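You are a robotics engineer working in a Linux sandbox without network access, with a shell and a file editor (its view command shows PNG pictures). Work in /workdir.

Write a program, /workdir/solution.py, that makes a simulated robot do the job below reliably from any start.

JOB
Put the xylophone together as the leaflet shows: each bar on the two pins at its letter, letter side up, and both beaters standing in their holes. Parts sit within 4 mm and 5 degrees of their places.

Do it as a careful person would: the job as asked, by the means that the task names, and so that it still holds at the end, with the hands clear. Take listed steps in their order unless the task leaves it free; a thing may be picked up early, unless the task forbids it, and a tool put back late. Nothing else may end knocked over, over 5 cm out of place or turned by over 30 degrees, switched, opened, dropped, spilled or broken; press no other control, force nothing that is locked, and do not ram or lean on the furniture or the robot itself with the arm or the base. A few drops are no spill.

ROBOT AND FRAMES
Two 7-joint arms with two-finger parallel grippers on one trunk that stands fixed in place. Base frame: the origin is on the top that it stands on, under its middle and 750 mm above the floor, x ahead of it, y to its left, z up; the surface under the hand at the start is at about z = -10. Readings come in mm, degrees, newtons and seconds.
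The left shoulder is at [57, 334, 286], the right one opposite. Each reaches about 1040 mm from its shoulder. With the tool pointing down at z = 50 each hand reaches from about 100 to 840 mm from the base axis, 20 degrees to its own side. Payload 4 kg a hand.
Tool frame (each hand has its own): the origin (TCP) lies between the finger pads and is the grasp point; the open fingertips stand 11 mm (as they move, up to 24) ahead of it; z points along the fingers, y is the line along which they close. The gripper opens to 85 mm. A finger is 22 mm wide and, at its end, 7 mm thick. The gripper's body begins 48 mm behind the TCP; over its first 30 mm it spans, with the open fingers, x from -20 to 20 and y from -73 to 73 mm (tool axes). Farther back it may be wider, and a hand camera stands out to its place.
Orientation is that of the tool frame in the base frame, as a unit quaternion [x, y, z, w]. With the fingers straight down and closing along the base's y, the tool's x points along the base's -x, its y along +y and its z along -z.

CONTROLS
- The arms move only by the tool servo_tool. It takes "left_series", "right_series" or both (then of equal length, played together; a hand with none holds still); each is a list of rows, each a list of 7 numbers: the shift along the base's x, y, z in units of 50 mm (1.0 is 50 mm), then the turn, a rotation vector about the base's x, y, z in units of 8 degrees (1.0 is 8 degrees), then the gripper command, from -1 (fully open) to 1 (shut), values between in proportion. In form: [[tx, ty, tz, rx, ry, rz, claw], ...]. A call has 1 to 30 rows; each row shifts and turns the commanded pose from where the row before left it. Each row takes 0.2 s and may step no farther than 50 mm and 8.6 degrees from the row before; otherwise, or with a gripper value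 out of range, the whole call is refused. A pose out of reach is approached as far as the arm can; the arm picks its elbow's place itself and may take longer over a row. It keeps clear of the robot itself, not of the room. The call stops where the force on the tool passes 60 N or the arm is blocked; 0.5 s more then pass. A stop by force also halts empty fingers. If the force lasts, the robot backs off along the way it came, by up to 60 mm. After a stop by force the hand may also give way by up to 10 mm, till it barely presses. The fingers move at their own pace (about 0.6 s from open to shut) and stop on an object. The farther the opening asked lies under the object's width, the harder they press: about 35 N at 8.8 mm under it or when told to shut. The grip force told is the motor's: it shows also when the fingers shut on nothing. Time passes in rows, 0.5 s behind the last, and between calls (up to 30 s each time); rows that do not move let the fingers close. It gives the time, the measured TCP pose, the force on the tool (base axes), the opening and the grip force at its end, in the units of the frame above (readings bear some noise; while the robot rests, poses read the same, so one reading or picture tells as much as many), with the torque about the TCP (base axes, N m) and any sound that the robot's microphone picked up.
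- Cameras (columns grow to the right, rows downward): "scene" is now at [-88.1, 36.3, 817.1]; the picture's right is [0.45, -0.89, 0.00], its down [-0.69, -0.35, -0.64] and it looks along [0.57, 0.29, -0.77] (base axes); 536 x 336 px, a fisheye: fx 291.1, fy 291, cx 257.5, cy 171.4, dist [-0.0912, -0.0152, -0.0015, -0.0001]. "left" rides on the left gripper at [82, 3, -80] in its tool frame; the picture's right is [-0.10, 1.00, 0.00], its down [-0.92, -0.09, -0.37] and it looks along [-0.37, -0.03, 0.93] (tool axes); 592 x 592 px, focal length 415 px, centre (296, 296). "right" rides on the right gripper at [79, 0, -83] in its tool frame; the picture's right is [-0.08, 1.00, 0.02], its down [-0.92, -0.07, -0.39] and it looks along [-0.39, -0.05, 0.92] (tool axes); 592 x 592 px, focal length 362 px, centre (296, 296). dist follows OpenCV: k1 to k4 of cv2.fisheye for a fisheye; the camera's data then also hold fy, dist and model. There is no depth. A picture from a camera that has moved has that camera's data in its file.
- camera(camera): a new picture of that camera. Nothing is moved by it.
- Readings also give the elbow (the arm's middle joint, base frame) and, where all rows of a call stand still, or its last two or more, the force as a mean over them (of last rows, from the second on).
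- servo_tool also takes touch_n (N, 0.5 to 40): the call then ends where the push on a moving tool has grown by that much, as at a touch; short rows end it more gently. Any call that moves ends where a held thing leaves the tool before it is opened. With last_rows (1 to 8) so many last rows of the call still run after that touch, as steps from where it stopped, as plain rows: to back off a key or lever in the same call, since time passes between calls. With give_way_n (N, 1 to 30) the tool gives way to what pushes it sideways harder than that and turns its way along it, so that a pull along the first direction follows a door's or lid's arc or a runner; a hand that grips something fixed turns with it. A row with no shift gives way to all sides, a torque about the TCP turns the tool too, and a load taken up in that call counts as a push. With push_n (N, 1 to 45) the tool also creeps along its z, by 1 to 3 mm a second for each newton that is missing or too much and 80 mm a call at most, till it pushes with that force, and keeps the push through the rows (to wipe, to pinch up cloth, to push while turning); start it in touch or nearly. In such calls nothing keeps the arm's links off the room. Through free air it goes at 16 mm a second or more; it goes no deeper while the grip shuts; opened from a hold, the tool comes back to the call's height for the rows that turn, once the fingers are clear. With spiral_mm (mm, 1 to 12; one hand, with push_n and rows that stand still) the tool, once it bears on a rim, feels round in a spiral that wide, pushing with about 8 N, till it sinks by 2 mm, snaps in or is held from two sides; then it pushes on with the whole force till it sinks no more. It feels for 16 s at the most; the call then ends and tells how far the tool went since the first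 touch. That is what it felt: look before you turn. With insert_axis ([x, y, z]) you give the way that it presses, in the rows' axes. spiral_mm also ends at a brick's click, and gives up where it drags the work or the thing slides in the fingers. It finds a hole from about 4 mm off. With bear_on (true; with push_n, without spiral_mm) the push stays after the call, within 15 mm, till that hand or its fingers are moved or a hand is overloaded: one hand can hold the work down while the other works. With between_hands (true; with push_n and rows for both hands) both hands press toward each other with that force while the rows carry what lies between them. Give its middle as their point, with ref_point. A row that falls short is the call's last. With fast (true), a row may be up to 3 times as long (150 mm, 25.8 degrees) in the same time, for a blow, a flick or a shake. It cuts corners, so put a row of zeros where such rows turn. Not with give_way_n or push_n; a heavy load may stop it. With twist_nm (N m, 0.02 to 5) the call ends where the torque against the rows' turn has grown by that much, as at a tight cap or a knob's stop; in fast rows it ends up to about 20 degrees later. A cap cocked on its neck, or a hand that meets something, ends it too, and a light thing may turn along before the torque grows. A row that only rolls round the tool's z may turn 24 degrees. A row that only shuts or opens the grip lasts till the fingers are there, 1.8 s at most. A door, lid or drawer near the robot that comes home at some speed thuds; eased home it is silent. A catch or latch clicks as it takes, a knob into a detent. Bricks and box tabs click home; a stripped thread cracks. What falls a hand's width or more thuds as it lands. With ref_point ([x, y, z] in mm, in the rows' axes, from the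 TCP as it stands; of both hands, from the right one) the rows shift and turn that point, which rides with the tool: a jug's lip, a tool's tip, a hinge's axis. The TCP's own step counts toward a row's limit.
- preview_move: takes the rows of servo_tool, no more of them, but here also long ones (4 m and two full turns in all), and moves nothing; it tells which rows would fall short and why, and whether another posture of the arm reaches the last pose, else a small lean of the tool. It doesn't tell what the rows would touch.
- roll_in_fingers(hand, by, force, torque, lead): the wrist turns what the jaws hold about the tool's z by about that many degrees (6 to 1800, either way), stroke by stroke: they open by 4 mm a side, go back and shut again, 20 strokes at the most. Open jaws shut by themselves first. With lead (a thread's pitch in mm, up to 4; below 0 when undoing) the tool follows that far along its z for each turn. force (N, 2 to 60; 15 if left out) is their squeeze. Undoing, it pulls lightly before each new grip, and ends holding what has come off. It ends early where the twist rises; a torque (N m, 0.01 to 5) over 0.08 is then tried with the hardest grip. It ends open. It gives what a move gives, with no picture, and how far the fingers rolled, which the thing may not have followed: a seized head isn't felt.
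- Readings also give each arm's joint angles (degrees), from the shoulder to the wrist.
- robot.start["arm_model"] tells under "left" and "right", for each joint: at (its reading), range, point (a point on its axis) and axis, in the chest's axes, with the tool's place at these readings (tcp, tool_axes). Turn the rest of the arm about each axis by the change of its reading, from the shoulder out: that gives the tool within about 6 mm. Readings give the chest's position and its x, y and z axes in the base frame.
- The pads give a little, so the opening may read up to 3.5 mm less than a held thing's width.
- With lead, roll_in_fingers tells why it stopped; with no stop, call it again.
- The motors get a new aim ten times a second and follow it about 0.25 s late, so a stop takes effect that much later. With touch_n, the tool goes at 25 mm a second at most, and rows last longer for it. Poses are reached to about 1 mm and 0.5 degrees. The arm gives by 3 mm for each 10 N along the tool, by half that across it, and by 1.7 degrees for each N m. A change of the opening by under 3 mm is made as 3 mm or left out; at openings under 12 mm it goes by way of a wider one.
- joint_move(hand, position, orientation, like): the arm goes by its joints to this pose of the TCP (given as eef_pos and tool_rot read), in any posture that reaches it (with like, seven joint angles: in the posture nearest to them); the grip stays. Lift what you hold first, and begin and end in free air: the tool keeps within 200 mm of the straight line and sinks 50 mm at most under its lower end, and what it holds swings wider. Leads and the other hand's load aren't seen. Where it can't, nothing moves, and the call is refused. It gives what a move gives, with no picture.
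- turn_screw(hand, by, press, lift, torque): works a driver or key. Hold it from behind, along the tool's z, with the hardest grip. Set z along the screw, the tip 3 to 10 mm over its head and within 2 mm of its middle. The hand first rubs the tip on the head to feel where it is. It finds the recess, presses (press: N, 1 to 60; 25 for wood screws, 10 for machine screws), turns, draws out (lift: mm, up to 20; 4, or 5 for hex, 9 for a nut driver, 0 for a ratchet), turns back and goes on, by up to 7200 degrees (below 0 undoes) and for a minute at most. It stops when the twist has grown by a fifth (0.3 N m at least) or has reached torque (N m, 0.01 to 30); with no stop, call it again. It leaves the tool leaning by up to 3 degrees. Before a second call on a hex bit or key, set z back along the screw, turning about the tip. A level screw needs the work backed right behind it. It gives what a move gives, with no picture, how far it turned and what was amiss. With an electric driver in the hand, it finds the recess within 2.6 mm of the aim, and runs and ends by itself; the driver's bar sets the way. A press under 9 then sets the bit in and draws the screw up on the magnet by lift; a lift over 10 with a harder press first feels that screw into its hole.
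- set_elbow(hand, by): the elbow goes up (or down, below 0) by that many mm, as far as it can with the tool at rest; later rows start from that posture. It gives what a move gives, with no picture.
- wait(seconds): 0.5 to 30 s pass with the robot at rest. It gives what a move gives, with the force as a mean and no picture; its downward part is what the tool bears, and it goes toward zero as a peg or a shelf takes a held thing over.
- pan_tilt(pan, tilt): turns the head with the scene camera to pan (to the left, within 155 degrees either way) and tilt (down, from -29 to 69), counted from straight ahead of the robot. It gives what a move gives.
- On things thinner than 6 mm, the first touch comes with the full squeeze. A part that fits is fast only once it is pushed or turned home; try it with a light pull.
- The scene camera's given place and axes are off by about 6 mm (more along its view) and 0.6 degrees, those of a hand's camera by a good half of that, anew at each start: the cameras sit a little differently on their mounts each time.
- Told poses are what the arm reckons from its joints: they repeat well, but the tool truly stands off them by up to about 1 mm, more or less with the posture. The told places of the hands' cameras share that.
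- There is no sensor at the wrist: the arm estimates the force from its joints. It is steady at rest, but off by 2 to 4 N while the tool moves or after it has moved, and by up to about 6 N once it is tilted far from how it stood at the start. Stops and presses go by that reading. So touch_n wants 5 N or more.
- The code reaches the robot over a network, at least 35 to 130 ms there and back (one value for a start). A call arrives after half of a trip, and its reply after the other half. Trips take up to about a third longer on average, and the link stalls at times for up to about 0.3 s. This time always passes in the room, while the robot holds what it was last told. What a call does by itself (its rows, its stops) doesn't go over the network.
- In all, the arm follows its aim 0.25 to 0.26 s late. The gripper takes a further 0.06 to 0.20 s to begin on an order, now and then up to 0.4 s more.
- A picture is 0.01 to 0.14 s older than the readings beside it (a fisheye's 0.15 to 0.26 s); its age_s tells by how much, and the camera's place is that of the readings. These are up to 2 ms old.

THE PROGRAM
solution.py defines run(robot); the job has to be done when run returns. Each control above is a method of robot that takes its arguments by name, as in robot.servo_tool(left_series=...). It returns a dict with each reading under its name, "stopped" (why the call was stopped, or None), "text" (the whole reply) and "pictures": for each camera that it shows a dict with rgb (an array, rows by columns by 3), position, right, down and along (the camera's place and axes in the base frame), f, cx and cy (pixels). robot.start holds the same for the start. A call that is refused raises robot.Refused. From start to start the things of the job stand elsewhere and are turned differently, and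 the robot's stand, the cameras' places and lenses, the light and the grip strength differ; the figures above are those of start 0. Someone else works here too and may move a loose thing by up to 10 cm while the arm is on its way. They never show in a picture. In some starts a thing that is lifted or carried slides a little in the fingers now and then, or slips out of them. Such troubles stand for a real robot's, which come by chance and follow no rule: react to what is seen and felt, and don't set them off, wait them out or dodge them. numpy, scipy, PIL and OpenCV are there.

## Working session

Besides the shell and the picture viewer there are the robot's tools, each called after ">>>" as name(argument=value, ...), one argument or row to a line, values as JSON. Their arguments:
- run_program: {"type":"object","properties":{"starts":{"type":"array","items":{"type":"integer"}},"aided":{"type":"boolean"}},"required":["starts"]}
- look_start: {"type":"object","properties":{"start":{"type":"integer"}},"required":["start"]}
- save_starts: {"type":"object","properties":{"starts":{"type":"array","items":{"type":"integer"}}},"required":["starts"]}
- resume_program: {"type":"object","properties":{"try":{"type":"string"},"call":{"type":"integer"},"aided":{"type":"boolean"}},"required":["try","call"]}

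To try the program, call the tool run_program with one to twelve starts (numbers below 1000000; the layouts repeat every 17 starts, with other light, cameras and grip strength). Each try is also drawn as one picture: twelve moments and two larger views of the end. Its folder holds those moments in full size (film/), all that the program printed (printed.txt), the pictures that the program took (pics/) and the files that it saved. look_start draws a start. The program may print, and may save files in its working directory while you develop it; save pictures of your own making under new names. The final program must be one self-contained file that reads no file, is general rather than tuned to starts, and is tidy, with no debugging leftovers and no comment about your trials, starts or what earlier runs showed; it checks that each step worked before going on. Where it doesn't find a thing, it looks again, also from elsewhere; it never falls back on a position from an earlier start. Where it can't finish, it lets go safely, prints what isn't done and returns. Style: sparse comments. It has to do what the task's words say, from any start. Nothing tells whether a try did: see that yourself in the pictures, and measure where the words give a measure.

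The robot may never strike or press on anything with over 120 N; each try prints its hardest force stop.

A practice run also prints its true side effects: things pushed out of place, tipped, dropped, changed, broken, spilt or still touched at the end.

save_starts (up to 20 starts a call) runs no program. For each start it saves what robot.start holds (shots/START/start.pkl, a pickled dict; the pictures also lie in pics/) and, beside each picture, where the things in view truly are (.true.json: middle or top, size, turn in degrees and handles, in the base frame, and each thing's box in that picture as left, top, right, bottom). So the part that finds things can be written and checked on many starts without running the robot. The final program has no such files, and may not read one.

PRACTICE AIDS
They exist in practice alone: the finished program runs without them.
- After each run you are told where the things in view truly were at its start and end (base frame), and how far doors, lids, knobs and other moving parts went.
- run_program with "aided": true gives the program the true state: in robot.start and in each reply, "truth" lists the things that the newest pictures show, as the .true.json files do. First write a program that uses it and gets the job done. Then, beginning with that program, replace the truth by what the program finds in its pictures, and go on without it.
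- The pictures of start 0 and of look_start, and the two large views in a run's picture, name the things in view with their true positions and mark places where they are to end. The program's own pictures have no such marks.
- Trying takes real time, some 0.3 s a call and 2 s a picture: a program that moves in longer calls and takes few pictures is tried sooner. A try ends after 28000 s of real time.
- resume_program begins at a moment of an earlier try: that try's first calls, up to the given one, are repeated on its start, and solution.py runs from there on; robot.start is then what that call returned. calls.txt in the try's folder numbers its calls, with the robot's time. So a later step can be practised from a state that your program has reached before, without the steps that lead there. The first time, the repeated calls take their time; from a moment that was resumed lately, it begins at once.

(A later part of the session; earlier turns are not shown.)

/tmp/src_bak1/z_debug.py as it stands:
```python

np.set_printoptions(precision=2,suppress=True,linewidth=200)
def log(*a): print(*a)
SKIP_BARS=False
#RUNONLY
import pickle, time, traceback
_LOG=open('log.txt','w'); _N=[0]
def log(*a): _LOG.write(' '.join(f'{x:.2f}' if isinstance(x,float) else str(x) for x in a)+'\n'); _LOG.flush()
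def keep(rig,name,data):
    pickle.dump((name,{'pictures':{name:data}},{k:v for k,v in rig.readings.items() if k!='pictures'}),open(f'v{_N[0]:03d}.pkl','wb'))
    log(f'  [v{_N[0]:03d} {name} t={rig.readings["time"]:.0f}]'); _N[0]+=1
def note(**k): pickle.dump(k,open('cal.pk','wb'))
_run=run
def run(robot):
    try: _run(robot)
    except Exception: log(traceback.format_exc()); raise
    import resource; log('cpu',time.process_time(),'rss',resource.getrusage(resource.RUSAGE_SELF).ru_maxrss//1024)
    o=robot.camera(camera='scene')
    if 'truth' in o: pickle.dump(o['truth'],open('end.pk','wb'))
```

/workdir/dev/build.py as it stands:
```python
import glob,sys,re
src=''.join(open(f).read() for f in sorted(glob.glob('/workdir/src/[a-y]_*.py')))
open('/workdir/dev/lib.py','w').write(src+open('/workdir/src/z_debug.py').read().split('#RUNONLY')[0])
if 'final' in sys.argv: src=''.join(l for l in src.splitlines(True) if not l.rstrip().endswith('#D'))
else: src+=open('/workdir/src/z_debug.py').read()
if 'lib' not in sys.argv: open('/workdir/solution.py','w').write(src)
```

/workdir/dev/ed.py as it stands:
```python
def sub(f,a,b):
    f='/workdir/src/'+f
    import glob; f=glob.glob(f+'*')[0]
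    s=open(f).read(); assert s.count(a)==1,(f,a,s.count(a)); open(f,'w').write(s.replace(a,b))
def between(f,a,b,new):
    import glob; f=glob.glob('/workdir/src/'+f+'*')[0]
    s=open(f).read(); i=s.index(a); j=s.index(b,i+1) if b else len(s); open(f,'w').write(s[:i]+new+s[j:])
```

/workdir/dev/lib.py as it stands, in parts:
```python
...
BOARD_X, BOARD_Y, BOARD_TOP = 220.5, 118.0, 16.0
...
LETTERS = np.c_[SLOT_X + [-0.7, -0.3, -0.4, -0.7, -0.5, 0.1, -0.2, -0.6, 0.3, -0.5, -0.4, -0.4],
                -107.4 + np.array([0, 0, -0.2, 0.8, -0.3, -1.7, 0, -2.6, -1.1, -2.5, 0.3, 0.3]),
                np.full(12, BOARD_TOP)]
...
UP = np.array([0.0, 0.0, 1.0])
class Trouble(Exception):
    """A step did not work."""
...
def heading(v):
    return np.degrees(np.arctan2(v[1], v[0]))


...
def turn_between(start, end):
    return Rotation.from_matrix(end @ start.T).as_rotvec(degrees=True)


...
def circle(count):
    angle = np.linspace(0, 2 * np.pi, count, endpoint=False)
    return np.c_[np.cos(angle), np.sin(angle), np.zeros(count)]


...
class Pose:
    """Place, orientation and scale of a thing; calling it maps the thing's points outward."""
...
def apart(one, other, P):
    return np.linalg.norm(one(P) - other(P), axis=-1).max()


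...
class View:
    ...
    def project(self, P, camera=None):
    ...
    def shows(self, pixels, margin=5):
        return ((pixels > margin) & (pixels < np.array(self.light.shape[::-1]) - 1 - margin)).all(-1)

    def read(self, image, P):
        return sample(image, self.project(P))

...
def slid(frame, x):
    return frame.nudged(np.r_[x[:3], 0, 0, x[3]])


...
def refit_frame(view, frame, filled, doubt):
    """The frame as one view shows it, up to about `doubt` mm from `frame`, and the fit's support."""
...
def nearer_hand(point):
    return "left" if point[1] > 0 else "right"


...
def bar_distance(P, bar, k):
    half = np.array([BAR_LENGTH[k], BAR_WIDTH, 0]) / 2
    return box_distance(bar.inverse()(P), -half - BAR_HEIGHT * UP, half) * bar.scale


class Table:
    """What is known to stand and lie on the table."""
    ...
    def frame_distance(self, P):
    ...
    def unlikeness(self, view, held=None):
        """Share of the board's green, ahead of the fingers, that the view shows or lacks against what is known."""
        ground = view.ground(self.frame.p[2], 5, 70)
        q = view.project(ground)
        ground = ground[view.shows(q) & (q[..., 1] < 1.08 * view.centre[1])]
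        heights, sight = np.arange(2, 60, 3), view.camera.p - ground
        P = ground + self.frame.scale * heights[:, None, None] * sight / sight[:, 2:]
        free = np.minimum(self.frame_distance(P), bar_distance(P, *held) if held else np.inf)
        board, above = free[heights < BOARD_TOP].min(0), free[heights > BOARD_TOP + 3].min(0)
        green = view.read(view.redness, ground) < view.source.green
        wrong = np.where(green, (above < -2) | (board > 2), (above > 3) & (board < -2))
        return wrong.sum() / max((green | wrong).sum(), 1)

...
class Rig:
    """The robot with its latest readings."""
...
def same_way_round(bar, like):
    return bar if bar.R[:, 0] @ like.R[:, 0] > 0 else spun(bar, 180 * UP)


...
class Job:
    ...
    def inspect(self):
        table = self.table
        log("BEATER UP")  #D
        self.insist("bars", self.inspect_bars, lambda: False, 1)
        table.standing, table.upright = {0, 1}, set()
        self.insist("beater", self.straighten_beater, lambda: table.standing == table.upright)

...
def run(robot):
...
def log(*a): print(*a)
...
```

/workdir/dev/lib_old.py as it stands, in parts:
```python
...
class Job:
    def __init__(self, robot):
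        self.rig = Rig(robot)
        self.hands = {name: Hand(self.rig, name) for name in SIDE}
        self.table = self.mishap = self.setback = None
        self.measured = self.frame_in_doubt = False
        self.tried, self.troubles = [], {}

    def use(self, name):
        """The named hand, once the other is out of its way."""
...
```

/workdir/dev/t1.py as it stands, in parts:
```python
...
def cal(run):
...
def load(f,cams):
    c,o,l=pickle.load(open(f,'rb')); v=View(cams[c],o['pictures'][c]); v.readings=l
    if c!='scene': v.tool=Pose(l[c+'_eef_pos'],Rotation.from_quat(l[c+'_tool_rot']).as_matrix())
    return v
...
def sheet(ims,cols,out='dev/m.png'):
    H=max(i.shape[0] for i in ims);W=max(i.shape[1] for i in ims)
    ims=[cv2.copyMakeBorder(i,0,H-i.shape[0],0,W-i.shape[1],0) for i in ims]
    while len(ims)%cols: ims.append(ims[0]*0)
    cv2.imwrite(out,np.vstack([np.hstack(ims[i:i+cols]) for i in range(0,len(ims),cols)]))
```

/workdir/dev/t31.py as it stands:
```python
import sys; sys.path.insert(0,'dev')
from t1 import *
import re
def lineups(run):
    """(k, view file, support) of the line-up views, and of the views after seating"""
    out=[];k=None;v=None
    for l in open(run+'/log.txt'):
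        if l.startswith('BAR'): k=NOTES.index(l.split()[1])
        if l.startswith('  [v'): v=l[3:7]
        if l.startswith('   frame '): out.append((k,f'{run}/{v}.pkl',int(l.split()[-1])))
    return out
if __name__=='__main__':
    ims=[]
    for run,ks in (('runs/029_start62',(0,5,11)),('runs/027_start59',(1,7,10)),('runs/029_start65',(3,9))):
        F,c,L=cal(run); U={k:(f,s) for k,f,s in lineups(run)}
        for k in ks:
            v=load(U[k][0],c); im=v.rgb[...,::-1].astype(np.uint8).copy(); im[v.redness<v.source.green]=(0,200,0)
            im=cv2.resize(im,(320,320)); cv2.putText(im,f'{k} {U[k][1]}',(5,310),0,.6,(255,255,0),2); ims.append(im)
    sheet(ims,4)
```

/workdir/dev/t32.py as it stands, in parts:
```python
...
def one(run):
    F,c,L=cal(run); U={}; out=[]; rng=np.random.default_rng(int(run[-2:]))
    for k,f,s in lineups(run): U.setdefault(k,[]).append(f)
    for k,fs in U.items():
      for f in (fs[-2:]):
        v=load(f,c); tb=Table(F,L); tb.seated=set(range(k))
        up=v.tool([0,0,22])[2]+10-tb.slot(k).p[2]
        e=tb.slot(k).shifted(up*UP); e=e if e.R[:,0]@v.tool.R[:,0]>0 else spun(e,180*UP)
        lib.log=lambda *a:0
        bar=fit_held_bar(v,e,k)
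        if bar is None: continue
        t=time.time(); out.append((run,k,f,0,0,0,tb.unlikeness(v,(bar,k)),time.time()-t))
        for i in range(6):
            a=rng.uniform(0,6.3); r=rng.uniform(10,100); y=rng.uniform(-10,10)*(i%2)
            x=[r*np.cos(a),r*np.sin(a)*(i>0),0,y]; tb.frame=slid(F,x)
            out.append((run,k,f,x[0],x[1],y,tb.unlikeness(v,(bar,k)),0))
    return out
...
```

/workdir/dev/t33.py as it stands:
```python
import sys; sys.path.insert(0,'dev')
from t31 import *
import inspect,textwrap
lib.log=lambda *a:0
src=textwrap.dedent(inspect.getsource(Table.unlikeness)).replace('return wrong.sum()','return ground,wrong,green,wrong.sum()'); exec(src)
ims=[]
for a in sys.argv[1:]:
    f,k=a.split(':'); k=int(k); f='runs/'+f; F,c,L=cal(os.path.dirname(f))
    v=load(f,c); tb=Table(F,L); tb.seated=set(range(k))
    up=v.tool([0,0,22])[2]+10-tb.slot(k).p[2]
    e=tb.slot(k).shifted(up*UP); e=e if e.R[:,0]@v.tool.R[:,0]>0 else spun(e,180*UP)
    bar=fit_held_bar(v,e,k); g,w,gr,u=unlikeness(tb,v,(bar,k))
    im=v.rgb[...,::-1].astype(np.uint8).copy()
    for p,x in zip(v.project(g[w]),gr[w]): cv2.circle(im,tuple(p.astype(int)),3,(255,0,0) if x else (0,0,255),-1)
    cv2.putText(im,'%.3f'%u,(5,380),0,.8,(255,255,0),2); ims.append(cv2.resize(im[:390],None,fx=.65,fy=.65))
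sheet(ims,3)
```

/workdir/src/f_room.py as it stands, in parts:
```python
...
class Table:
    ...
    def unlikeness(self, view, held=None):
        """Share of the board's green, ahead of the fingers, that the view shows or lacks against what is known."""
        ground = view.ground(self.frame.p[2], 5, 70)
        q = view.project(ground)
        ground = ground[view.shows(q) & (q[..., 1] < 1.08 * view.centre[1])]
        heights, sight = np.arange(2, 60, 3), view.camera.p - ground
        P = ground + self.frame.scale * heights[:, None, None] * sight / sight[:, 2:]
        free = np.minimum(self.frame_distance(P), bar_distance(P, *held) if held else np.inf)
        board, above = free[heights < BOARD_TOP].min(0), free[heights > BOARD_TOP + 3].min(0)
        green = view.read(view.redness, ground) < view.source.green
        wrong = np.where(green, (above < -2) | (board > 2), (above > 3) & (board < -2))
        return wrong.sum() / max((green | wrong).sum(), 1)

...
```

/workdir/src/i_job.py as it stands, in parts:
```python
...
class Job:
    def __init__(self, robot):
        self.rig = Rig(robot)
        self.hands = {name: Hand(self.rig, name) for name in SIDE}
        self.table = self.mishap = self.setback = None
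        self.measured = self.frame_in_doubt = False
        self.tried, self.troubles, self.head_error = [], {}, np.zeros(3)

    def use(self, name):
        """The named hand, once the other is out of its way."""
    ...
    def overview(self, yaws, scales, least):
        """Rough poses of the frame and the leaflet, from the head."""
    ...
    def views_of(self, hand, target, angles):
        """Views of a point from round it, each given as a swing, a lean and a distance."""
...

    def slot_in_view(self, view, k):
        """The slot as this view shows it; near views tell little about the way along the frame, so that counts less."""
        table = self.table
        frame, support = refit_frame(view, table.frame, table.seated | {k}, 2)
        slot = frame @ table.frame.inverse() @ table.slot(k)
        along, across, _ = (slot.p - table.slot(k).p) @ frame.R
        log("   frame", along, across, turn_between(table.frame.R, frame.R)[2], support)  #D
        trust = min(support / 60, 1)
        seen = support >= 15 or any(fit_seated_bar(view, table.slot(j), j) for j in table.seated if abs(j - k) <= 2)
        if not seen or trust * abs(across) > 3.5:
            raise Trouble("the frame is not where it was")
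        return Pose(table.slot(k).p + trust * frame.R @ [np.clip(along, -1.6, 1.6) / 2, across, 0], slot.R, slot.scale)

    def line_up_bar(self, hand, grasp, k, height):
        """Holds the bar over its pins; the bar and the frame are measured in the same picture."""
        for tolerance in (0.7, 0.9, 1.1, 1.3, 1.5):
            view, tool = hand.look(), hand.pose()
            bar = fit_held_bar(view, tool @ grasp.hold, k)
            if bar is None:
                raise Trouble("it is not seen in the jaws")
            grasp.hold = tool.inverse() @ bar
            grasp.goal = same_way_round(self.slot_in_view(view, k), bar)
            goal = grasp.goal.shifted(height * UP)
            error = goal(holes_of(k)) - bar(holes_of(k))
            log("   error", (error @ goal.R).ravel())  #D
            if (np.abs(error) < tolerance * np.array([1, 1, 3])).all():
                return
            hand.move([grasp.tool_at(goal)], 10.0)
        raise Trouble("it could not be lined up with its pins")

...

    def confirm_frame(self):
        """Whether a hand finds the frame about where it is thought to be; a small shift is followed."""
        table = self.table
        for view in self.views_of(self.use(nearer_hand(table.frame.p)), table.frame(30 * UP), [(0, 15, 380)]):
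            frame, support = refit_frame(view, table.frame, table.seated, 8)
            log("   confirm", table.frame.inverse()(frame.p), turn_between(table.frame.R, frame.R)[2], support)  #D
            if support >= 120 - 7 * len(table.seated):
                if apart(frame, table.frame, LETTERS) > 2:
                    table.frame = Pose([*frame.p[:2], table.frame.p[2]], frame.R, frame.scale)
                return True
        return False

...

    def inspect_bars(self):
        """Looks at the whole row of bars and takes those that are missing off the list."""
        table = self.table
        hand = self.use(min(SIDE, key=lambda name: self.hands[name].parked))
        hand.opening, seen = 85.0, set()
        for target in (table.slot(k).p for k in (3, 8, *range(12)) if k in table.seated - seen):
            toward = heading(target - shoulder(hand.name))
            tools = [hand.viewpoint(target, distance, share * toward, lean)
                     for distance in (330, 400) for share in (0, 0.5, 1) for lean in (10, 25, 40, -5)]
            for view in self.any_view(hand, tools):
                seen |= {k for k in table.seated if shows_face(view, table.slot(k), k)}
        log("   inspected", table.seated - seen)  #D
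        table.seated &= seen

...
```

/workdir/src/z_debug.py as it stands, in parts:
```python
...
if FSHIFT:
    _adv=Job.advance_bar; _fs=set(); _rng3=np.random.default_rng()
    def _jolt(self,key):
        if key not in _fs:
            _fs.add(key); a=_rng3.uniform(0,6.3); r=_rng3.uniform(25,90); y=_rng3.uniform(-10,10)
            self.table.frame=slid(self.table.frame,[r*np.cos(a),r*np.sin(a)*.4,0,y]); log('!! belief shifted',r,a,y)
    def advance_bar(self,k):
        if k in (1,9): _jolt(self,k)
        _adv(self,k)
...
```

View /workdir/dev/m.png

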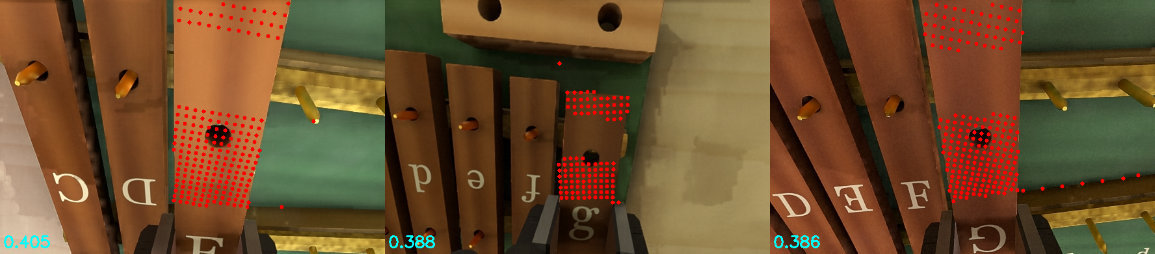

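```bash
cd /workdir && python3 - <<'E'
import sys; sys.path.insert(0,'dev')
from ed import *
sub('f_','np.arange(2, 60, 3), view','np.r_[2:57:3, 60:125:5], view')
E
python3 dev/build.py lib; python3 dev/t32.py
```

```text
408 normal [('029_start66/v041.pkl', 4, 0.06), ('029_start65/v040.pkl', 2, 0.055), ('029_start66/v045.pkl', 5, 0.054), ('029_start66/v061.pkl', 8, 0.054), ('029_start65/v049.pkl', 4, 0.052), ('029_start66/v040.pkl', 4, 0.048)] [0.   0.03 0.05] 0.2262563705444336
0.03 missed along 0.05 generic 0.001
0.04 missed along 0.06 generic 0.003
0.05 missed along 0.09 generic 0.004
0.06 missed along 0.12 generic 0.006
0.08 missed along 0.17 generic 0.01
0.1 missed along 0.24 generic 0.019
```

```bash
cd /workdir && python3 dev/t33.py 029_start66/v041.pkl:4 029_start65/v040.pkl:2 029_start66/v061.pkl:8
```

```text
(no output)
```

View /workdir/dev/m.png

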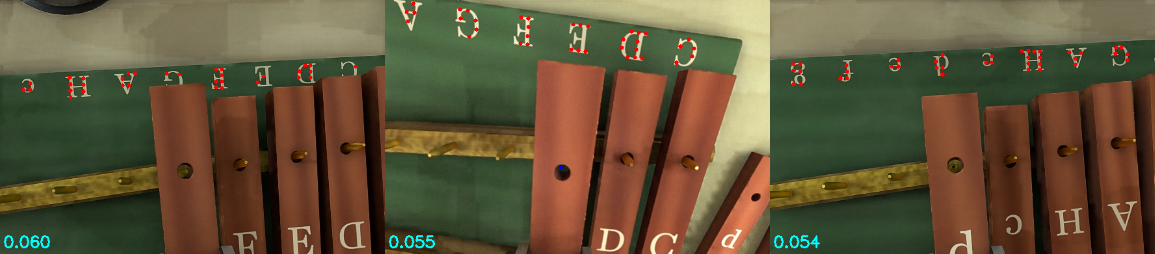

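```bash
cd /workdir && python3 - <<'E'
import sys; sys.path.insert(0,'dev')
from ed import *
sub('f_','''        wrong = np.where(green, (above < -2) | (board > 2), (above > 3) & (board < -2))
''','''        plain = np.linalg.norm(P[heights > BOARD_TOP][0] - self.frame(LETTERS)[:, None], axis=2).min(0) > 12
        wrong = np.where(green, (above < -2) | (board > 2), (above > 3) & (board < -2) & plain)
''')
E
python3 dev/build.py lib; python3 dev/t32.py; cat > dev/t34.py <<'E'
import sys; sys.path.insert(0,'dev')
from t31 import *
lib.log=lambda *a:0
def one(run):
    F,c,L=cal(run); out=[]; rng=np.random.default_rng(int(run[-2:])); fs=sorted(glob.glob(run+'/v*.pkl'))
    for f in fs[2:17]+fs[-12:]:
        v=load(f,c); tb=Table(F,L); late=f in fs[-12:]
        if v.dist is not None: continue
        tb.seated=set(range(12*late)); tb.standing={0,1} if late else set()
        q=v.project(F(30*UP)); d=np.linalg.norm(v.camera.p-F.p)
        if d<310 or abs(q[0]-296)>110 or abs(q[1]-250)>70: continue
        t=time.time(); out.append((f,12*late,0,0,tb.unlikeness(v),time.time()-t))
        for x in (-34,34):
            tb.frame=slid(F,[x,0,0,0]); out.append((f,12*late,x,0,tb.unlikeness(v),0))
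    return out
from multiprocessing import Pool
R=sum(Pool(4).map(one,[r for r in sorted(glob.glob('runs/02[4-9]_*'))]),[])
for n in (0,12):
    N=sorted([r for r in R if r[2]==0 and r[1]==n],key=lambda r:-r[4]); print(n,len(N),[(r[0][5:],round(float(r[4]),3)) for r in N[:4]],max(r[5] for r in N))
    print('  shifted',np.percentile([r[4] for r in R if r[2] and r[1]==n],[0,2,10,50]))
E
python3 dev/t34.py
```

```text
408 normal [('026_start57/v121.pkl', 11, 0.032), ('027_start60/v054.pkl', 7, 0.029), ('026_start57/v120.pkl', 11, 0.027), ('027_start60/v053.pkl', 7, 0.024), ('024_start52/v044.pkl', 3, 0.023), ('029_start62/v034.pkl', 3, 0.017)] [0.   0.01 0.02] 0.3348844051361084
0.03 missed along 0.05 generic 0.002
0.04 missed along 0.06 generic 0.004
0.05 missed along 0.1 generic 0.005
0.06 missed along 0.13 generic 0.007
0.08 missed along 0.18 generic 0.01
0.1 missed along 0.24 generic 0.02
0 144 [('029_start62/v011.pkl', 0.06), ('028_start62/v011.pkl', 0.057), ('029_start62/v013.pkl', 0.052), ('024_start52/v013.pkl', 0.05)] 0.2359764575958252
  shifted [0.   0.01 0.04 0.1 ]
12 21 [('029_start62/v098.pkl', 0.482), ('028_start63/v103.pkl', 0.287), ('028_start63/v102.pkl', 0.245), ('026_start56/v103.pkl', 0.229)] 0.7808282375335693
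  shifted [0.07 0.08 0.12 0.23]
```

```bash
cd /workdir && grep -n "def unlikeness" -A15 src/f_room.py && cat > dev/t35.py <<'E'
import sys; sys.path.insert(0,'dev')
from t31 import *
import inspect,textwrap
lib.log=lambda *a:0
src=textwrap.dedent(inspect.getsource(Table.unlikeness)).replace('return wrong.sum()','return ground,wrong,green,wrong.sum()'); exec(src)
ims=[]
for a in sys.argv[1:]:
    f,k=a.split(':'); k=int(k); f='runs/'+f; F,c,L=cal(os.path.dirname(f))
    v=load(f,c); tb=Table(F,L); tb.seated=set(range(k))
    g,w,gr,u=unlikeness(tb,v)
    im=v.rgb[...,::-1].astype(np.uint8).copy()
    for p,x in zip(v.project(g[w]),gr[w]): cv2.circle(im,tuple(p.astype(int)),2,(255,0,0) if x else (0,0,255),-1)
    cv2.putText(im,'%.3f'%u,(5,430),0,.8,(255,255,0),2); ims.append(cv2.resize(im[:440],None,fx=.65,fy=.65))
sheet(ims,3)
E
python3 dev/t35.py 029_start62/v011.pkl:0 029_start62/v013.pkl:0 024_start52/v013.pkl:0 029_start62/v098.pkl:12 028_start63/v103.pkl:12 026_start56/v103.pkl:12
```

```text
120:    def unlikeness(self, view, held=None):
121-        """Share of the board's green, ahead of the fingers, that the view shows or lacks against what is known."""
122-        ground = view.ground(self.frame.p[2], 5, 70)
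123-        q = view.project(ground)
124-        ground = ground[view.shows(q) & (q[..., 1] < 1.08 * view.centre[1])]
125-        heights, sight = np.r_[2:57:3, 60:125:5], view.camera.p - ground
126-        P = ground + self.frame.scale * heights[:, None, None] * sight / sight[:, 2:]
127-        free = np.minimum(self.frame_distance(P), bar_distance(P, *held) if held else np.inf)
128-        board, above = free[heights < BOARD_TOP].min(0), free[heights > BOARD_TOP + 3].min(0)
129-        green = view.read(view.redness, ground) < view.source.green
130-        plain = np.linalg.norm(P[heights > BOARD_TOP][0] - self.frame(LETTERS)[:, None], axis=2).min(0) > 12
131-        wrong = np.where(green, (above < -2) | (board > 2), (above > 3) & (board < -2) & plain)
132-        return wrong.sum() / max((green | wrong).sum(), 1)
133-
134-    def landing(self, eye, ball):
135-        """Where a ball lies that seems to be at `ball`: there, or on the xylophone if that is in the line of sight."""
```

View /workdir/dev/m.png

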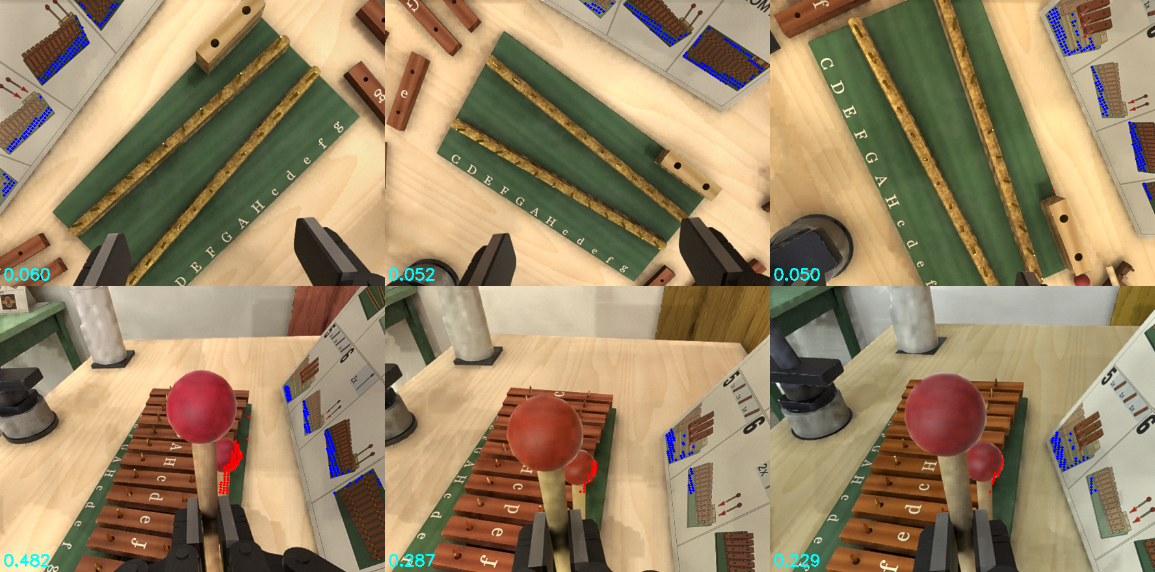

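```bash
cd /workdir && grep -n "def confirm_frame" -A24 src/i_job.py | grep "#D"; python3 - <<'E'
import sys; sys.path.insert(0,'dev')
from ed import *
between('f_','    def unlikeness','    def landing','''    def unlikeness(self, view, frame, held=None):
        """Share of the board's green, ahead of the fingers, that does not suit this pose of the frame."""
        table = copy.copy(self)
        table.frame, ground = frame, view.ground(frame.p[2], 5, 70)
        q = view.project(ground)
        ground = ground[view.shows(q) & (q[..., 1] < 1.08 * view.centre[1]) & (table.frame_distance(ground) < 30)]
        heights, sight = np.r_[2:57:3, 60:125:5], view.camera.p - ground
        P = ground + frame.scale * heights[:, None, None] * sight / sight[:, 2:]
        free = np.minimum(table.frame_distance(P), bar_distance(P, *held) if held else np.inf)
        board, above = free[heights < BOARD_TOP].min(0), free[heights > BOARD_TOP + 3].min(0)
        plain = np.linalg.norm(P[heights > BOARD_TOP][0] - frame(LETTERS)[:, None], axis=2).min(0) > 12
        green = view.read(view.redness, ground) < view.source.green
        wrong = np.where(green, (above < -2) | (board > 2), (above > 3) & (board < -2) & plain)
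        return wrong.sum() / max((green | wrong).sum(), 1)

''')
between('i_','    def confirm_frame','    def inspect_bars','''    def frame_fits(self, guesses):
        """(unlikeness, pose) of the frame wherever a hand finds it near one of the guesses."""
        table = self.table
        views = self.views_of(self.use(nearer_hand(guesses[0].p)), guesses[0](30 * UP), [(0, 15, 380)])
        fits = [(view, *refit_frame(view, guess, table.seated, 8)) for view in views for guess in guesses]
        for view, frame, support in fits: log("   confirm", frame.p - table.frame.p, turn_between(table.frame.R, frame.R)[2], support, float(table.unlikeness(view, frame)))  #D
        return [(table.unlikeness(view, frame), frame) for view, frame, support in fits if support >= 120 - 7 * len(table.seated)]

    def relocate_frame(self):
        """Follows the frame if it has moved. Its pins repeat, so fits that lie a slot apart are compared."""
        table, was = self.table, self.table.frame
        fits = self.frame_fits([was])
        if not fits or fits[0][0] > 0.025:
            yaws = heading(was.R[:, 0]) + np.array([-50, 50])
            rough, table.leaflet = self.overview([yaws], (was.scale, was.scale + 0.001), 0.3)
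            fits = self.frame_fits([slid(rough, [along, 0, 0, 0]) for along in (0, -20, 20)] + [was])
        if not fits:
            raise Trouble("the frame was not found again")
        _, frame = min(fits, key=lambda fit: fit[0] + 0.02 * (apart(fit[1], was, LETTERS) > 2))
        if apart(frame, was, LETTERS) > 2:
            table.frame = Pose([*frame.p[:2], was.p[2]], frame.R, frame.scale)

''')
sub('i_','def slot_in_view(self, view, k):','def slot_in_view(self, view, bar, k):')
sub('i_','same_way_round(self.slot_in_view(view, k), bar)','same_way_round(self.slot_in_view(view, bar, k), bar)')
sub('i_','''        if not seen or trust * abs(across) > 3.5:
''','''        log("   unlike", float(100 * table.unlikeness(view, table.frame, (bar, k))))  #D
        if not seen or trust * abs(across) > 3.5 or table.unlikeness(view, table.frame, (bar, k)) > self.leeway:
            self.leeway *= 1.5
''')
sub('i_','''        self.tried, self.troubles, self.head_error = [], {}, np.zeros(3)
''','''        self.tried, self.troubles = [], {}
        self.head_error, self.leeway = np.zeros(3), 0.045
''')
for f in ('dev/t32.py','dev/t34.py'):
    s=open(f).read().replace('tb.unlikeness(v,(','tb.unlikeness(v,tb.frame,(').replace('tb.unlikeness(v)','tb.unlikeness(v,tb.frame)'); open(f,'w').write(s)
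E
python3 dev/build.py; python3 dev/t32.py; python3 dev/t34.py
```

```text
499-            log("   confirm", table.frame.inverse()(frame.p), turn_between(table.frame.R, frame.R)[2], support)  #D
408 normal [('026_start57/v121.pkl', 11, 0.032), ('027_start60/v054.pkl', 7, 0.029), ('026_start57/v120.pkl', 11, 0.027), ('027_start60/v053.pkl', 7, 0.024), ('024_start52/v044.pkl', 3, 0.023), ('029_start62/v034.pkl', 3, 0.017)] [0.   0.01 0.02] 0.28640151023864746
0.03 missed along 0.06 generic 0.003
0.04 missed along 0.08 generic 0.005
0.05 missed along 0.13 generic 0.006
0.06 missed along 0.16 generic 0.008
0.08 missed along 0.21 generic 0.013
0.1 missed along 0.27 generic 0.022
0 144 [('025_start54/v012.pkl', 0.012), ('028_start64/v012.pkl', 0.006), ('024_start53/v012.pkl', 0.005), ('024_start53/v004.pkl', 0.004)] 0.1438732147216797
  shifted [0.   0.01 0.03 0.07]
12 21 [('029_start62/v098.pkl', 0.265), ('024_start51/v142.pkl', 0.147), ('028_start63/v103.pkl', 0.107), ('026_start56/v103.pkl', 0.058)] 0.5475380420684814
  shifted [0.03 0.05 0.07 0.19]
```

```bash
cd /workdir && python3 - <<'E'
s=open('src/z_debug.py').read()
s=s.replace('if k in (1,9): _jolt','if k in _ks: _jolt').replace('_rng3=np.random.default_rng()','_rng3=np.random.default_rng(); _ks=(_rng3.integers(0,6),_rng3.integers(6,12))')
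s+='''    _advb=Job.advance_beater
    def advance_beater(self):
        if len(self.table.standing)==_ks[0]%2: _jolt(self,'b')
        _advb(self)
    Job.advance_beater=advance_beater
_call=Rig.call
def call(self,*a,**k):
    if self.readings['time']>1900: raise RuntimeError('dev time limit')
    return _call(self,*a,**k)
Rig.call=call
'''
open('src/z_debug.py','w').write(s)
E
rm -rf runs/032_start72 runs/032_start67; python3 dev/build.py
```

```text
(no output)
```

>>> run_program(
  starts=[72,67,69],
  aided=true,
)

```text
start 72: the program crashed; ended at 1902 s after 1365 calls; force stops 0; side effects: none; picture: runs/033_start72/film.png
truly, at the start (base frame, mm): xylophone frame middle [259.0, -175.0, 29.0], turned 89.0 degrees; low c note bar middle [212.0, 263.0, 2.0], turned -92.0 degrees; low d note bar middle [304.0, -563.0, 2.0], turned 105.0 degrees; low e note bar middle [262.0, 199.0, 2.0], turned 87.0 degrees; low f note bar middle [480.0, 290.0, 2.0], turned 68.0 degrees; low g note bar middle [147.0, -681.0, 2.0], turned -23.0 degrees; low a note bar middle [255.0, -439.0, 2.0], turned 92.0 degrees; low h note bar middle [312.0, -612.0, 2.0], turned 99.0 degrees; high c note bar middle [173.0, 139.0, 2.0], turned -73.0 degrees; high d note bar middle [393.0, 137.0, 2.0], turned 7.0 degrees; high e note bar middle [504.0, 104.0, 2.0], turned 50.0 degrees; high f note bar middle [285.0, 85.0, 2.0], turned -88.0 degrees; high g note bar middle [264.0, -492.0, 2.0], turned 94.0 degrees; beater middle [485.0, -539.0, 4.0], turned 17.0 degrees; beater middle [524.0, -518.0, 14.0], turned 33.0 degrees; leaflet middle [640.0, -187.0, 138.0], turned -87.0 degrees
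truly, at the end (base frame, mm): xylophone frame middle [259.0, -175.0, 29.0], turned 89.0 degrees; low c note bar middle [247.0, -358.0, 43.0], turned -91.0 degrees; low d note bar middle [246.0, -325.0, 43.0], turned 89.0 degrees; low e note bar middle [248.0, -291.0, 43.0], turned 89.0 degrees; low f note bar middle [248.0, -259.0, 43.0], turned 88.0 degrees; low g note bar middle [250.0, -226.0, 43.0], turned 89.0 degrees; low a note bar middle [251.0, -191.0, 43.0], turned 88.0 degrees; low h note bar middle [251.0, -158.0, 43.0], turned 88.0 degrees; high c note bar middle [252.0, -124.0, 43.0], turned -91.0 degrees; high d note bar middle [252.0, -92.0, 43.0], turned 89.0 degrees; high e note bar middle [253.0, -58.0, 43.0], turned 90.0 degrees; high f note bar middle [254.0, -25.0, 43.0], turned -92.0 degrees; high g note bar middle [255.0, 10.0, 43.0], turned 88.0 degrees; beater middle [492.0, -541.0, 4.0], turned 20.0 degrees; beater middle [518.0, -507.0, 14.0], turned 34.0 degrees
Traceback (most recent call last):
  File "solution.py", line 2011, in run
    try: _run(robot)
         ~~~~^^^^^^^
  File "solution.py", line 1991, in run
    job.assemble()
    ~~~~~~~~~~~~^^
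  File "solution.py", line 1967, in assemble
    self.insist("beater", self.advance_beater, lambda: len(table.standing) >= count)
    ~~~~~~~~~~~^^^^^^^^^^^^^^^^^^^^^^^^^^^^^^^^^^^^^^^^^^^^^^^^^^^^^^^^^^^^^^^^^^^^^
  File "solution.py", line 1951, in insist
    self.recover()
    ~~~~~~~~~~~~^^
  File "solution.py", line 1941, in recover
    self.relocate_frame()
    ~~~~~~~~~~~~~~~~~~~^^
  File "solution.py", line 1901, in relocate_frame
    rough, table.leaflet = self.overview([yaws], (was.scale, was.scale + 0.001), 0.3)
                           ~~~~~~~~~~~~~^^^^^^^^^^^^^^^^^^^^^^^^^^^^^^^^^^^^^^^^^^^^^
  File "solution.py", line 1434, in overview
    view = self.glance(heading(frame.p + [400, 0, 0]) + pan / 3)
  File "solution.py", line 1426, in glance
    self.rig.call("pan_tilt", pan=float(pan), tilt=55)
    ~~~~~~~~~~~~~^^^^^^^^^^^^^^^^^^^^^^^^^^^^^^^^^^^^^
  File "solution.py", line 2059, in call
    if self.readings['time']>1900: raise RuntimeError('dev time limit')
                                   ^^^^^^^^^^^^^^^^^^^^^^^^^^^^^^^^^^^^
RuntimeError: dev time limit

start 67: the program crashed; ended at 1902 s after 1398 calls; force stops 1, the hardest at 60 N; side effects: gl beater1 is still touched; picture: runs/033_start67/film.png
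truly, at the start (base frame, mm): xylophone frame middle [291.0, 90.0, 31.0], turned -90.0 degrees; low c note bar middle [397.0, 502.0, 5.0], turned 79.0 degrees; low d note bar middle [213.0, -353.0, 5.0], turned -94.0 degrees; low e note bar middle [303.0, -438.0, 5.0], turned 116.0 degrees; low f note bar middle [329.0, 578.0, 5.0], turned 71.0 degrees; low g note bar middle [210.0, -230.0, 5.0], turned -91.0 degrees; low a note bar middle [307.0, 387.0, 5.0], turned 90.0 degrees; low h note bar middle [611.0, 357.0, 5.0], turned 84.0 degrees; high c note bar middle [208.0, -301.0, 5.0], turned -89.0 degrees; high d note bar middle [175.0, -164.0, 5.0], turned -110.0 degrees; high e note bar middle [195.0, 440.0, 5.0], turned 111.0 degrees; high f note bar middle [427.0, 377.0, 5.0], turned -14.0 degrees; high g note bar middle [232.0, 338.0, 5.0], turned -92.0 degrees; beater middle [374.0, -238.0, 16.0], turned -12.0 degrees; beater middle [416.0, -251.0, 16.0], turned 168.0 degrees; leaflet middle [578.0, -42.0, 136.0], turned -91.0 degrees
truly, at the end (base frame, mm): xylophone frame middle [291.0, 90.0, 31.0], turned -90.0 degrees; low c note bar middle [298.0, 268.0, 45.0], turned 90.0 degrees; low d note bar middle [299.0, 236.0, 45.0], turned -90.0 degrees; low e note bar middle [298.0, 204.0, 45.0], turned 90.0 degrees; low f note bar middle [299.0, 171.0, 45.0], turned 90.0 degrees; low g note bar middle [299.0, 139.0, 45.0], turned -90.0 degrees; low a note bar middle [300.0, 107.0, 45.0], turned 91.0 degrees; low h note bar middle [299.0, 75.0, 45.0], turned 90.0 degrees; high c note bar middle [300.0, 43.0, 45.0], turned -90.0 degrees; high d note bar middle [300.0, 9.0, 45.0], turned -90.0 degrees; high e note bar middle [300.0, -24.0, 45.0],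 turned 90.0 degrees; high f note bar middle [300.0, -56.0, 45.0], turned -89.0 degrees; high g note bar middle [301.0, -88.0, 45.0], turned -90.0 degrees; beater middle [354.0, -213.0, 166.0], turned -70.0 degrees; beater middle [364.0, -54.0, 36.0], turned 171.0 degrees; beater rest middle [403.0, -248.0, 8.0], turned -102.0 degrees
  File "solution.py", line 2011, in run
    try: _run(robot)
         ~~~~^^^^^^^
  File "solution.py", line 1991, in run
    job.assemble()
    ~~~~~~~~~~~~^^
  File "solution.py", line 1967, in assemble
    self.insist("beater", self.advance_beater, lambda: len(table.standing) >= count)
    ~~~~~~~~~~~^^^^^^^^^^^^^^^^^^^^^^^^^^^^^^^^^^^^^^^^^^^^^^^^^^^^^^^^^^^^^^^^^^^^^
  File "solution.py", line 1953, in insist
    step()
    ~~~~^^
  File "solution.py", line 2055, in advance_beater
    _advb(self)
    ~~~~~^^^^^^
  File "solution.py", line 1768, in advance_beater
    act(hand, grasp, socket)
    ~~~^^^^^^^^^^^^^^^^^^^^^
  File "solution.py", line 1844, in stand_beater
    if not any(self.insert_beater(hand, grasp, socket) for _ in range(3)):
           ~~~^^^^^^^^^^^^^^^^^^^^^^^^^^^^^^^^^^^^^^^^^^^^^^^^^^^^^^^^^^^
  File "solution.py", line 1844, in <genexpr>
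    if not any(self.insert_beater(hand, grasp, socket) for _ in range(3)):
               ~~~~~~~~~~~~~~~~~~^^^^^^^^^^^^^^^^^^^^^
  File "solution.py", line 1823, in insert_beater
    self.measure_held_beater(hand, grasp, grasp.tool_at(grasp.goal).shifted(lift))
    ~~~~~~~~~~~~~~~~~~~~~~~~^^^^^^^^^^^^^^^^^^^^^^^^^^^^^^^^^^^^^^^^^^^^^^^^^^^^^^
  File "solution.py", line 1814, in measure_held_beater
    for view in self.any_view(hand, [hover.shifted(backdrop - behind) for backdrop in backdrops] + [hover], 60, 8):
                ~~~~~~~~~~~~~^^^^^^^^^^^^^^^^^^^^^^^^^^^^^^^^^^^^^^^^^^^^^^^^^^^^^^^^^^^^^^^^^^^^^^^^^^^^^^^^^^^^^
  File "solution.py", line 1420, in any_view
    return [self.view_from(hand, tool)]
            ~~~~~~~~~~~~~~^^^^^^^^^^^^
  File "solution.py", line 1412, in view_from
    hand.travel(self.table, within_reach(hand.name, tool))
    ~~~~~~~~~~~^^^^^^^^^^^^^^^^^^^^^^^^^^^^^^^^^^^^^^^^^^^
  File "solution.py", line 1113, in travel
    self.move(list(leg), 25.0 if len(self.load) else 45.0)
    ~~~~~~~~~^^^^^^^^^^^^^^^^^^^^^^^^^^^^^^^^^^^^^^^^^^^^^
  File "solution.py", line 1055, in move
    stopped = self.push(path, step, **options)
  File "solution.py", line 1045, in push
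    stopped = self.rig.call("servo_tool", **{f"{self.name}_series": rows[:30]}, **options)
  File "solution.py", line 2059, in call
    if self.readings['time']>1900: raise RuntimeError('dev time limit')
                                   ^^^^^^^^^^^^^^^^^^^^^^^^^^^^^^^^^^^^
RuntimeError: dev time limit

start 69: the program ran to its end; ended at 912 s after 684 calls; force stops 0; side effects: none; picture: runs/033_start69/film.png
truly, at the start (base frame, mm): xylophone frame middle [260.0, 15.0, 33.0], turned -95.0 degrees; low c note bar middle [186.0, -420.0, 4.0], turned -101.0 degrees; low d note bar middle [159.0, -499.0, 4.0], turned -88.0 degrees; low e note bar middle [315.0, 440.0, 4.0], turned -95.0 degrees; low f note bar middle [262.0, 389.0, 4.0], turned 85.0 degrees; low g note bar middle [572.0, 298.0, 4.0], turned 53.0 degrees; low a note bar middle [128.0, -236.0, 4.0], turned 85.0 degrees; low h note bar middle [388.0, 511.0, 4.0], turned -92.0 degrees; high c note bar middle [388.0, 324.0, 4.0], turned -5.0 degrees; high d note bar middle [221.0, -302.0, 4.0], turned 84.0 degrees; high e note bar middle [213.0, -360.0, 4.0], turned 84.0 degrees; high f note bar middle [199.0, 298.0, 4.0], turned -93.0 degrees; high g note bar middle [217.0, 345.0, 4.0], turned 86.0 degrees; beater middle [346.0, -346.0, 6.0], turned -19.0 degrees; beater middle [393.0, -352.0, 14.0], turned 16.0 degrees; leaflet middle [571.0, -53.0, 124.0], turned -91.0 degrees
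truly, at the end (base frame, mm): xylophone frame middle [260.0, 15.0, 33.0], turned -95.0 degrees; low c note bar middle [289.0, 214.0, 49.0], turned -95.0 degrees; low d note bar middle [286.0, 177.0, 49.0], turned -96.0 degrees; low e note bar middle [282.0, 142.0, 49.0], turned -96.0 degrees; low f note bar middle [278.0, 104.0, 49.0], turned 85.0 degrees; low g note bar middle [275.0, 68.0, 49.0], turned 84.0 degrees; low a note bar middle [271.0, 32.0, 49.0], turned 84.0 degrees; low h note bar middle [268.0, -3.0, 49.0], turned -95.0 degrees; high c note bar middle [265.0, -41.0, 49.0], turned 85.0 degrees; high d note bar middle [261.0, -78.0, 49.0], turned 84.0 degrees; high e note bar middle [257.0, -113.0, 49.0], turned 84.0 degrees; high f note bar middle [254.0, -149.0, 49.0], turned -95.0 degrees; high g note bar middle [251.0, -187.0, 49.0], turned 84.0 degrees; beater middle [350.0, -199.0, 113.0], turned -41.0 degrees; beater middle [358.0, -136.0, 114.0], turned -56.0 degrees
```

```bash
cd /workdir; for s in 72 67 69; do echo == $s; grep "belief\|confirm\|TROUBLE\|overview\|spot" runs/033_start$s/log.txt | cut -c1-110 | sed 's/  */ /g' | head -32; done
```

```text
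== 72
overview 1.00 [ 256.85 -176.05 -5. ] 88.53 0.96 0.82 [ 640.73 -188.7 -5. ]
!! belief shifted 54.28 0.38 5.30
TROUBLE the frame is not where it was
 confirm [11.8 12.55 -0.17] -5.03 137 0.23
overview 0.84 [ 254.31 -170.79 -5. ] 87.91 0.98 0.81 [ 640.75 -189.3 -5. ]
 confirm [ 7.39 -50.77 0.04] -5.28 226 0.00
 confirm [ 7.4 -50.8 0.03] -5.28 227 0.00
 confirm [ 9.73 -18.3 -0.34] -5.26 174 0.12
 confirm [12.62 13.25 -0.29] -5.28 146 0.25
!! belief shifted 73.21 2.89 -3.03
TROUBLE the frame is not where it was
 confirm [7.77 5.54 0.06] 2.52 28 0.39
overview 0.54 [ 254.91 -167.09 -5. ] 86.79 0.99 0.81 [ 640.82 -189.22 -5. ]
 confirm [ 8.95 70.9 -0.05] 3.05 129 0.00
 confirm [ 8.95 70.89 -0.05] 3.05 129 0.00
 confirm [ 10.58 104.18 -0.34] 2.83 75 0.22
 confirm [7.52 4.12 0.01] 2.95 37 0.42
!! belief shifted 57.03 1.80 1.01
TROUBLE it did not go into its hole
 confirm [-9.74 13.24 0.05] -3.55 29 0.68
overview 0.22 [406.34 293.12 -5. ] 58.72 0.99 0.30 [610.97 50.93 -5. ]
overview 0.21 [417.13 306.01 -5. ] 57.05 0.99 0.28 [586.33 88.55 -5. ]
overview 0.23 [ 466.84 -216.39 -5. ] 117.91 0.99 0.80 [ 640.47 -191.97 -5. ]
TROUBLE the frame and the leaflet were not found
TROUBLE it did not go into its hole
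 confirm [-9.69 13.19 0.05] -3.64 32 0.69
overview 0.22 [408.09 292.42 -5. ] 58.91 0.99 0.28 [720.87 53.38 -5. ]
overview 0.22 [415.32 304.71 -5. ] 56.02 0.99 0.28 [584.82 88.87 -5. ]
overview 0.23 [ 477.79 -241.24 -5. ] 129.04 0.99 0.80 [ 641.11 -192.47 -5. ]
TROUBLE the frame and the leaflet were not found
TROUBLE it did not go into its hole
 confirm [-9.5 12.98 0.04] -3.58 35 0.67
== 67
overview 0.99 [287.11 87.73 -5. ] -89.48 0.93 0.93 [575.95 -45.63 -5. ]
!! belief shifted 59.49 1.80 0.30
TROUBLE the frame is not where it was
 confirm [-23.04 -14.11 0.11] -0.31 264 0.00
TROUBLE it is not between the jaws
!! belief shifted 35.95 0.57 -9.55
TROUBLE the frame is not where it was
 confirm [-7.99 29.92 0.16] 9.54 120 0.02
!! belief shifted 56.62 5.79 -2.22
TROUBLE it did not go into its hole
 confirm [ 2.04 -52.06 0.04] -1.04 16 0.51
overview 0.20 [178.78 322.42 -5. ] -89.13 0.95 0.44 [576.32 79.42 -5. ]
overview 0.21 [145.11 322.51 -5. ] -72.75 0.95 0.46 [580.22 79.26 -5. ]
overview 0.20 [168.19 320.05 -5. ] -86.15 0.95 0.48 [573.51 77.73 -5. ]
TROUBLE the frame and the leaflet were not found
TROUBLE it did not go into its hole
 confirm [ 2.45 -53.29 0.11] -1.10 17 0.52
overview 0.21 [166.37 323.81 -5. ] -85.80 0.95 0.45 [573.92 78.39 -5. ]
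overview 0.21 [145.37 319.16 -5. ] -72.37 0.95 0.47 [578.06 75.51 -5. ]
overview 0.20 [168.07 320.84 -5. ] -85.98 0.95 0.48 [575.72 79.01 -5. ]
TROUBLE the frame and the leaflet were not found
TROUBLE it did not go into its hole
 confirm [ 2.72 -51.41 -0.09] -0.90 19 0.49
overview 0.21 [174.44 321.88 -5. ] -87.71 0.95 0.45 [577.64 78.74 -5. ]
overview 0.21 [144.66 322.55 -5. ] -72.72 0.95 0.46 [579.73 79.54 -5. ]
overview 0.20 [167.45 320.78 -5. ] -86.21 0.95 0.48 [574.96 79.29 -5. ]
TROUBLE the frame and the leaflet were not found
TROUBLE it did not go into its hole
 confirm [ 2.18 -53.03 0.05] -1.06 13 0.52
overview 0.21 [141.05 321.06 -5. ] -72.47 0.95 0.45 [576.31 75.24 -5. ]
overview 0.21 [145.93 318.63 -5. ] -72.46 0.95 0.48 [578.43 74.47 -5. ]
overview 0.20 [168.57 320.75 -5. ] -86.13 0.95 0.49 [574.94 75.05 -5. ]
== 69
overview 1.00 [271.55 14.65 -5. ] -95.08 1.06 0.83 [583.44 -48.36 -5. ]
TROUBLE it is not between the jaws
!! belief shifted 87.45 0.18 2.38
TROUBLE the frame is not where it was
 confirm [ 1.77 84.91 0.09] -2.33 325 0.00
!! belief shifted 42.28 4.31 -4.66
TROUBLE the frame is not where it was
 confirm [ 14.14 -16.39 0.16] 4.64 219 0.00
!! belief shifted 43.17 6.21 8.34
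TROUBLE it did not go into its hole
 confirm [ -0.99 -11.4 0.01] 2.14 13 0.57
overview 0.40 [269.75 7.91 -5. ] -94.96 1.08 0.83 [583.85 -48.93 -5. ]
 confirm [ 5.24 42.72 -0.22] -8.27 85 0.01
 confirm [ 5.25 42.75 -0.21] -8.27 85 0.01
 confirm [ 1.67 6.44 -0.24] -8.22 36 0.14
 confirm [-0.35 -7.48 -0. ] 2.57 13 0.47
```

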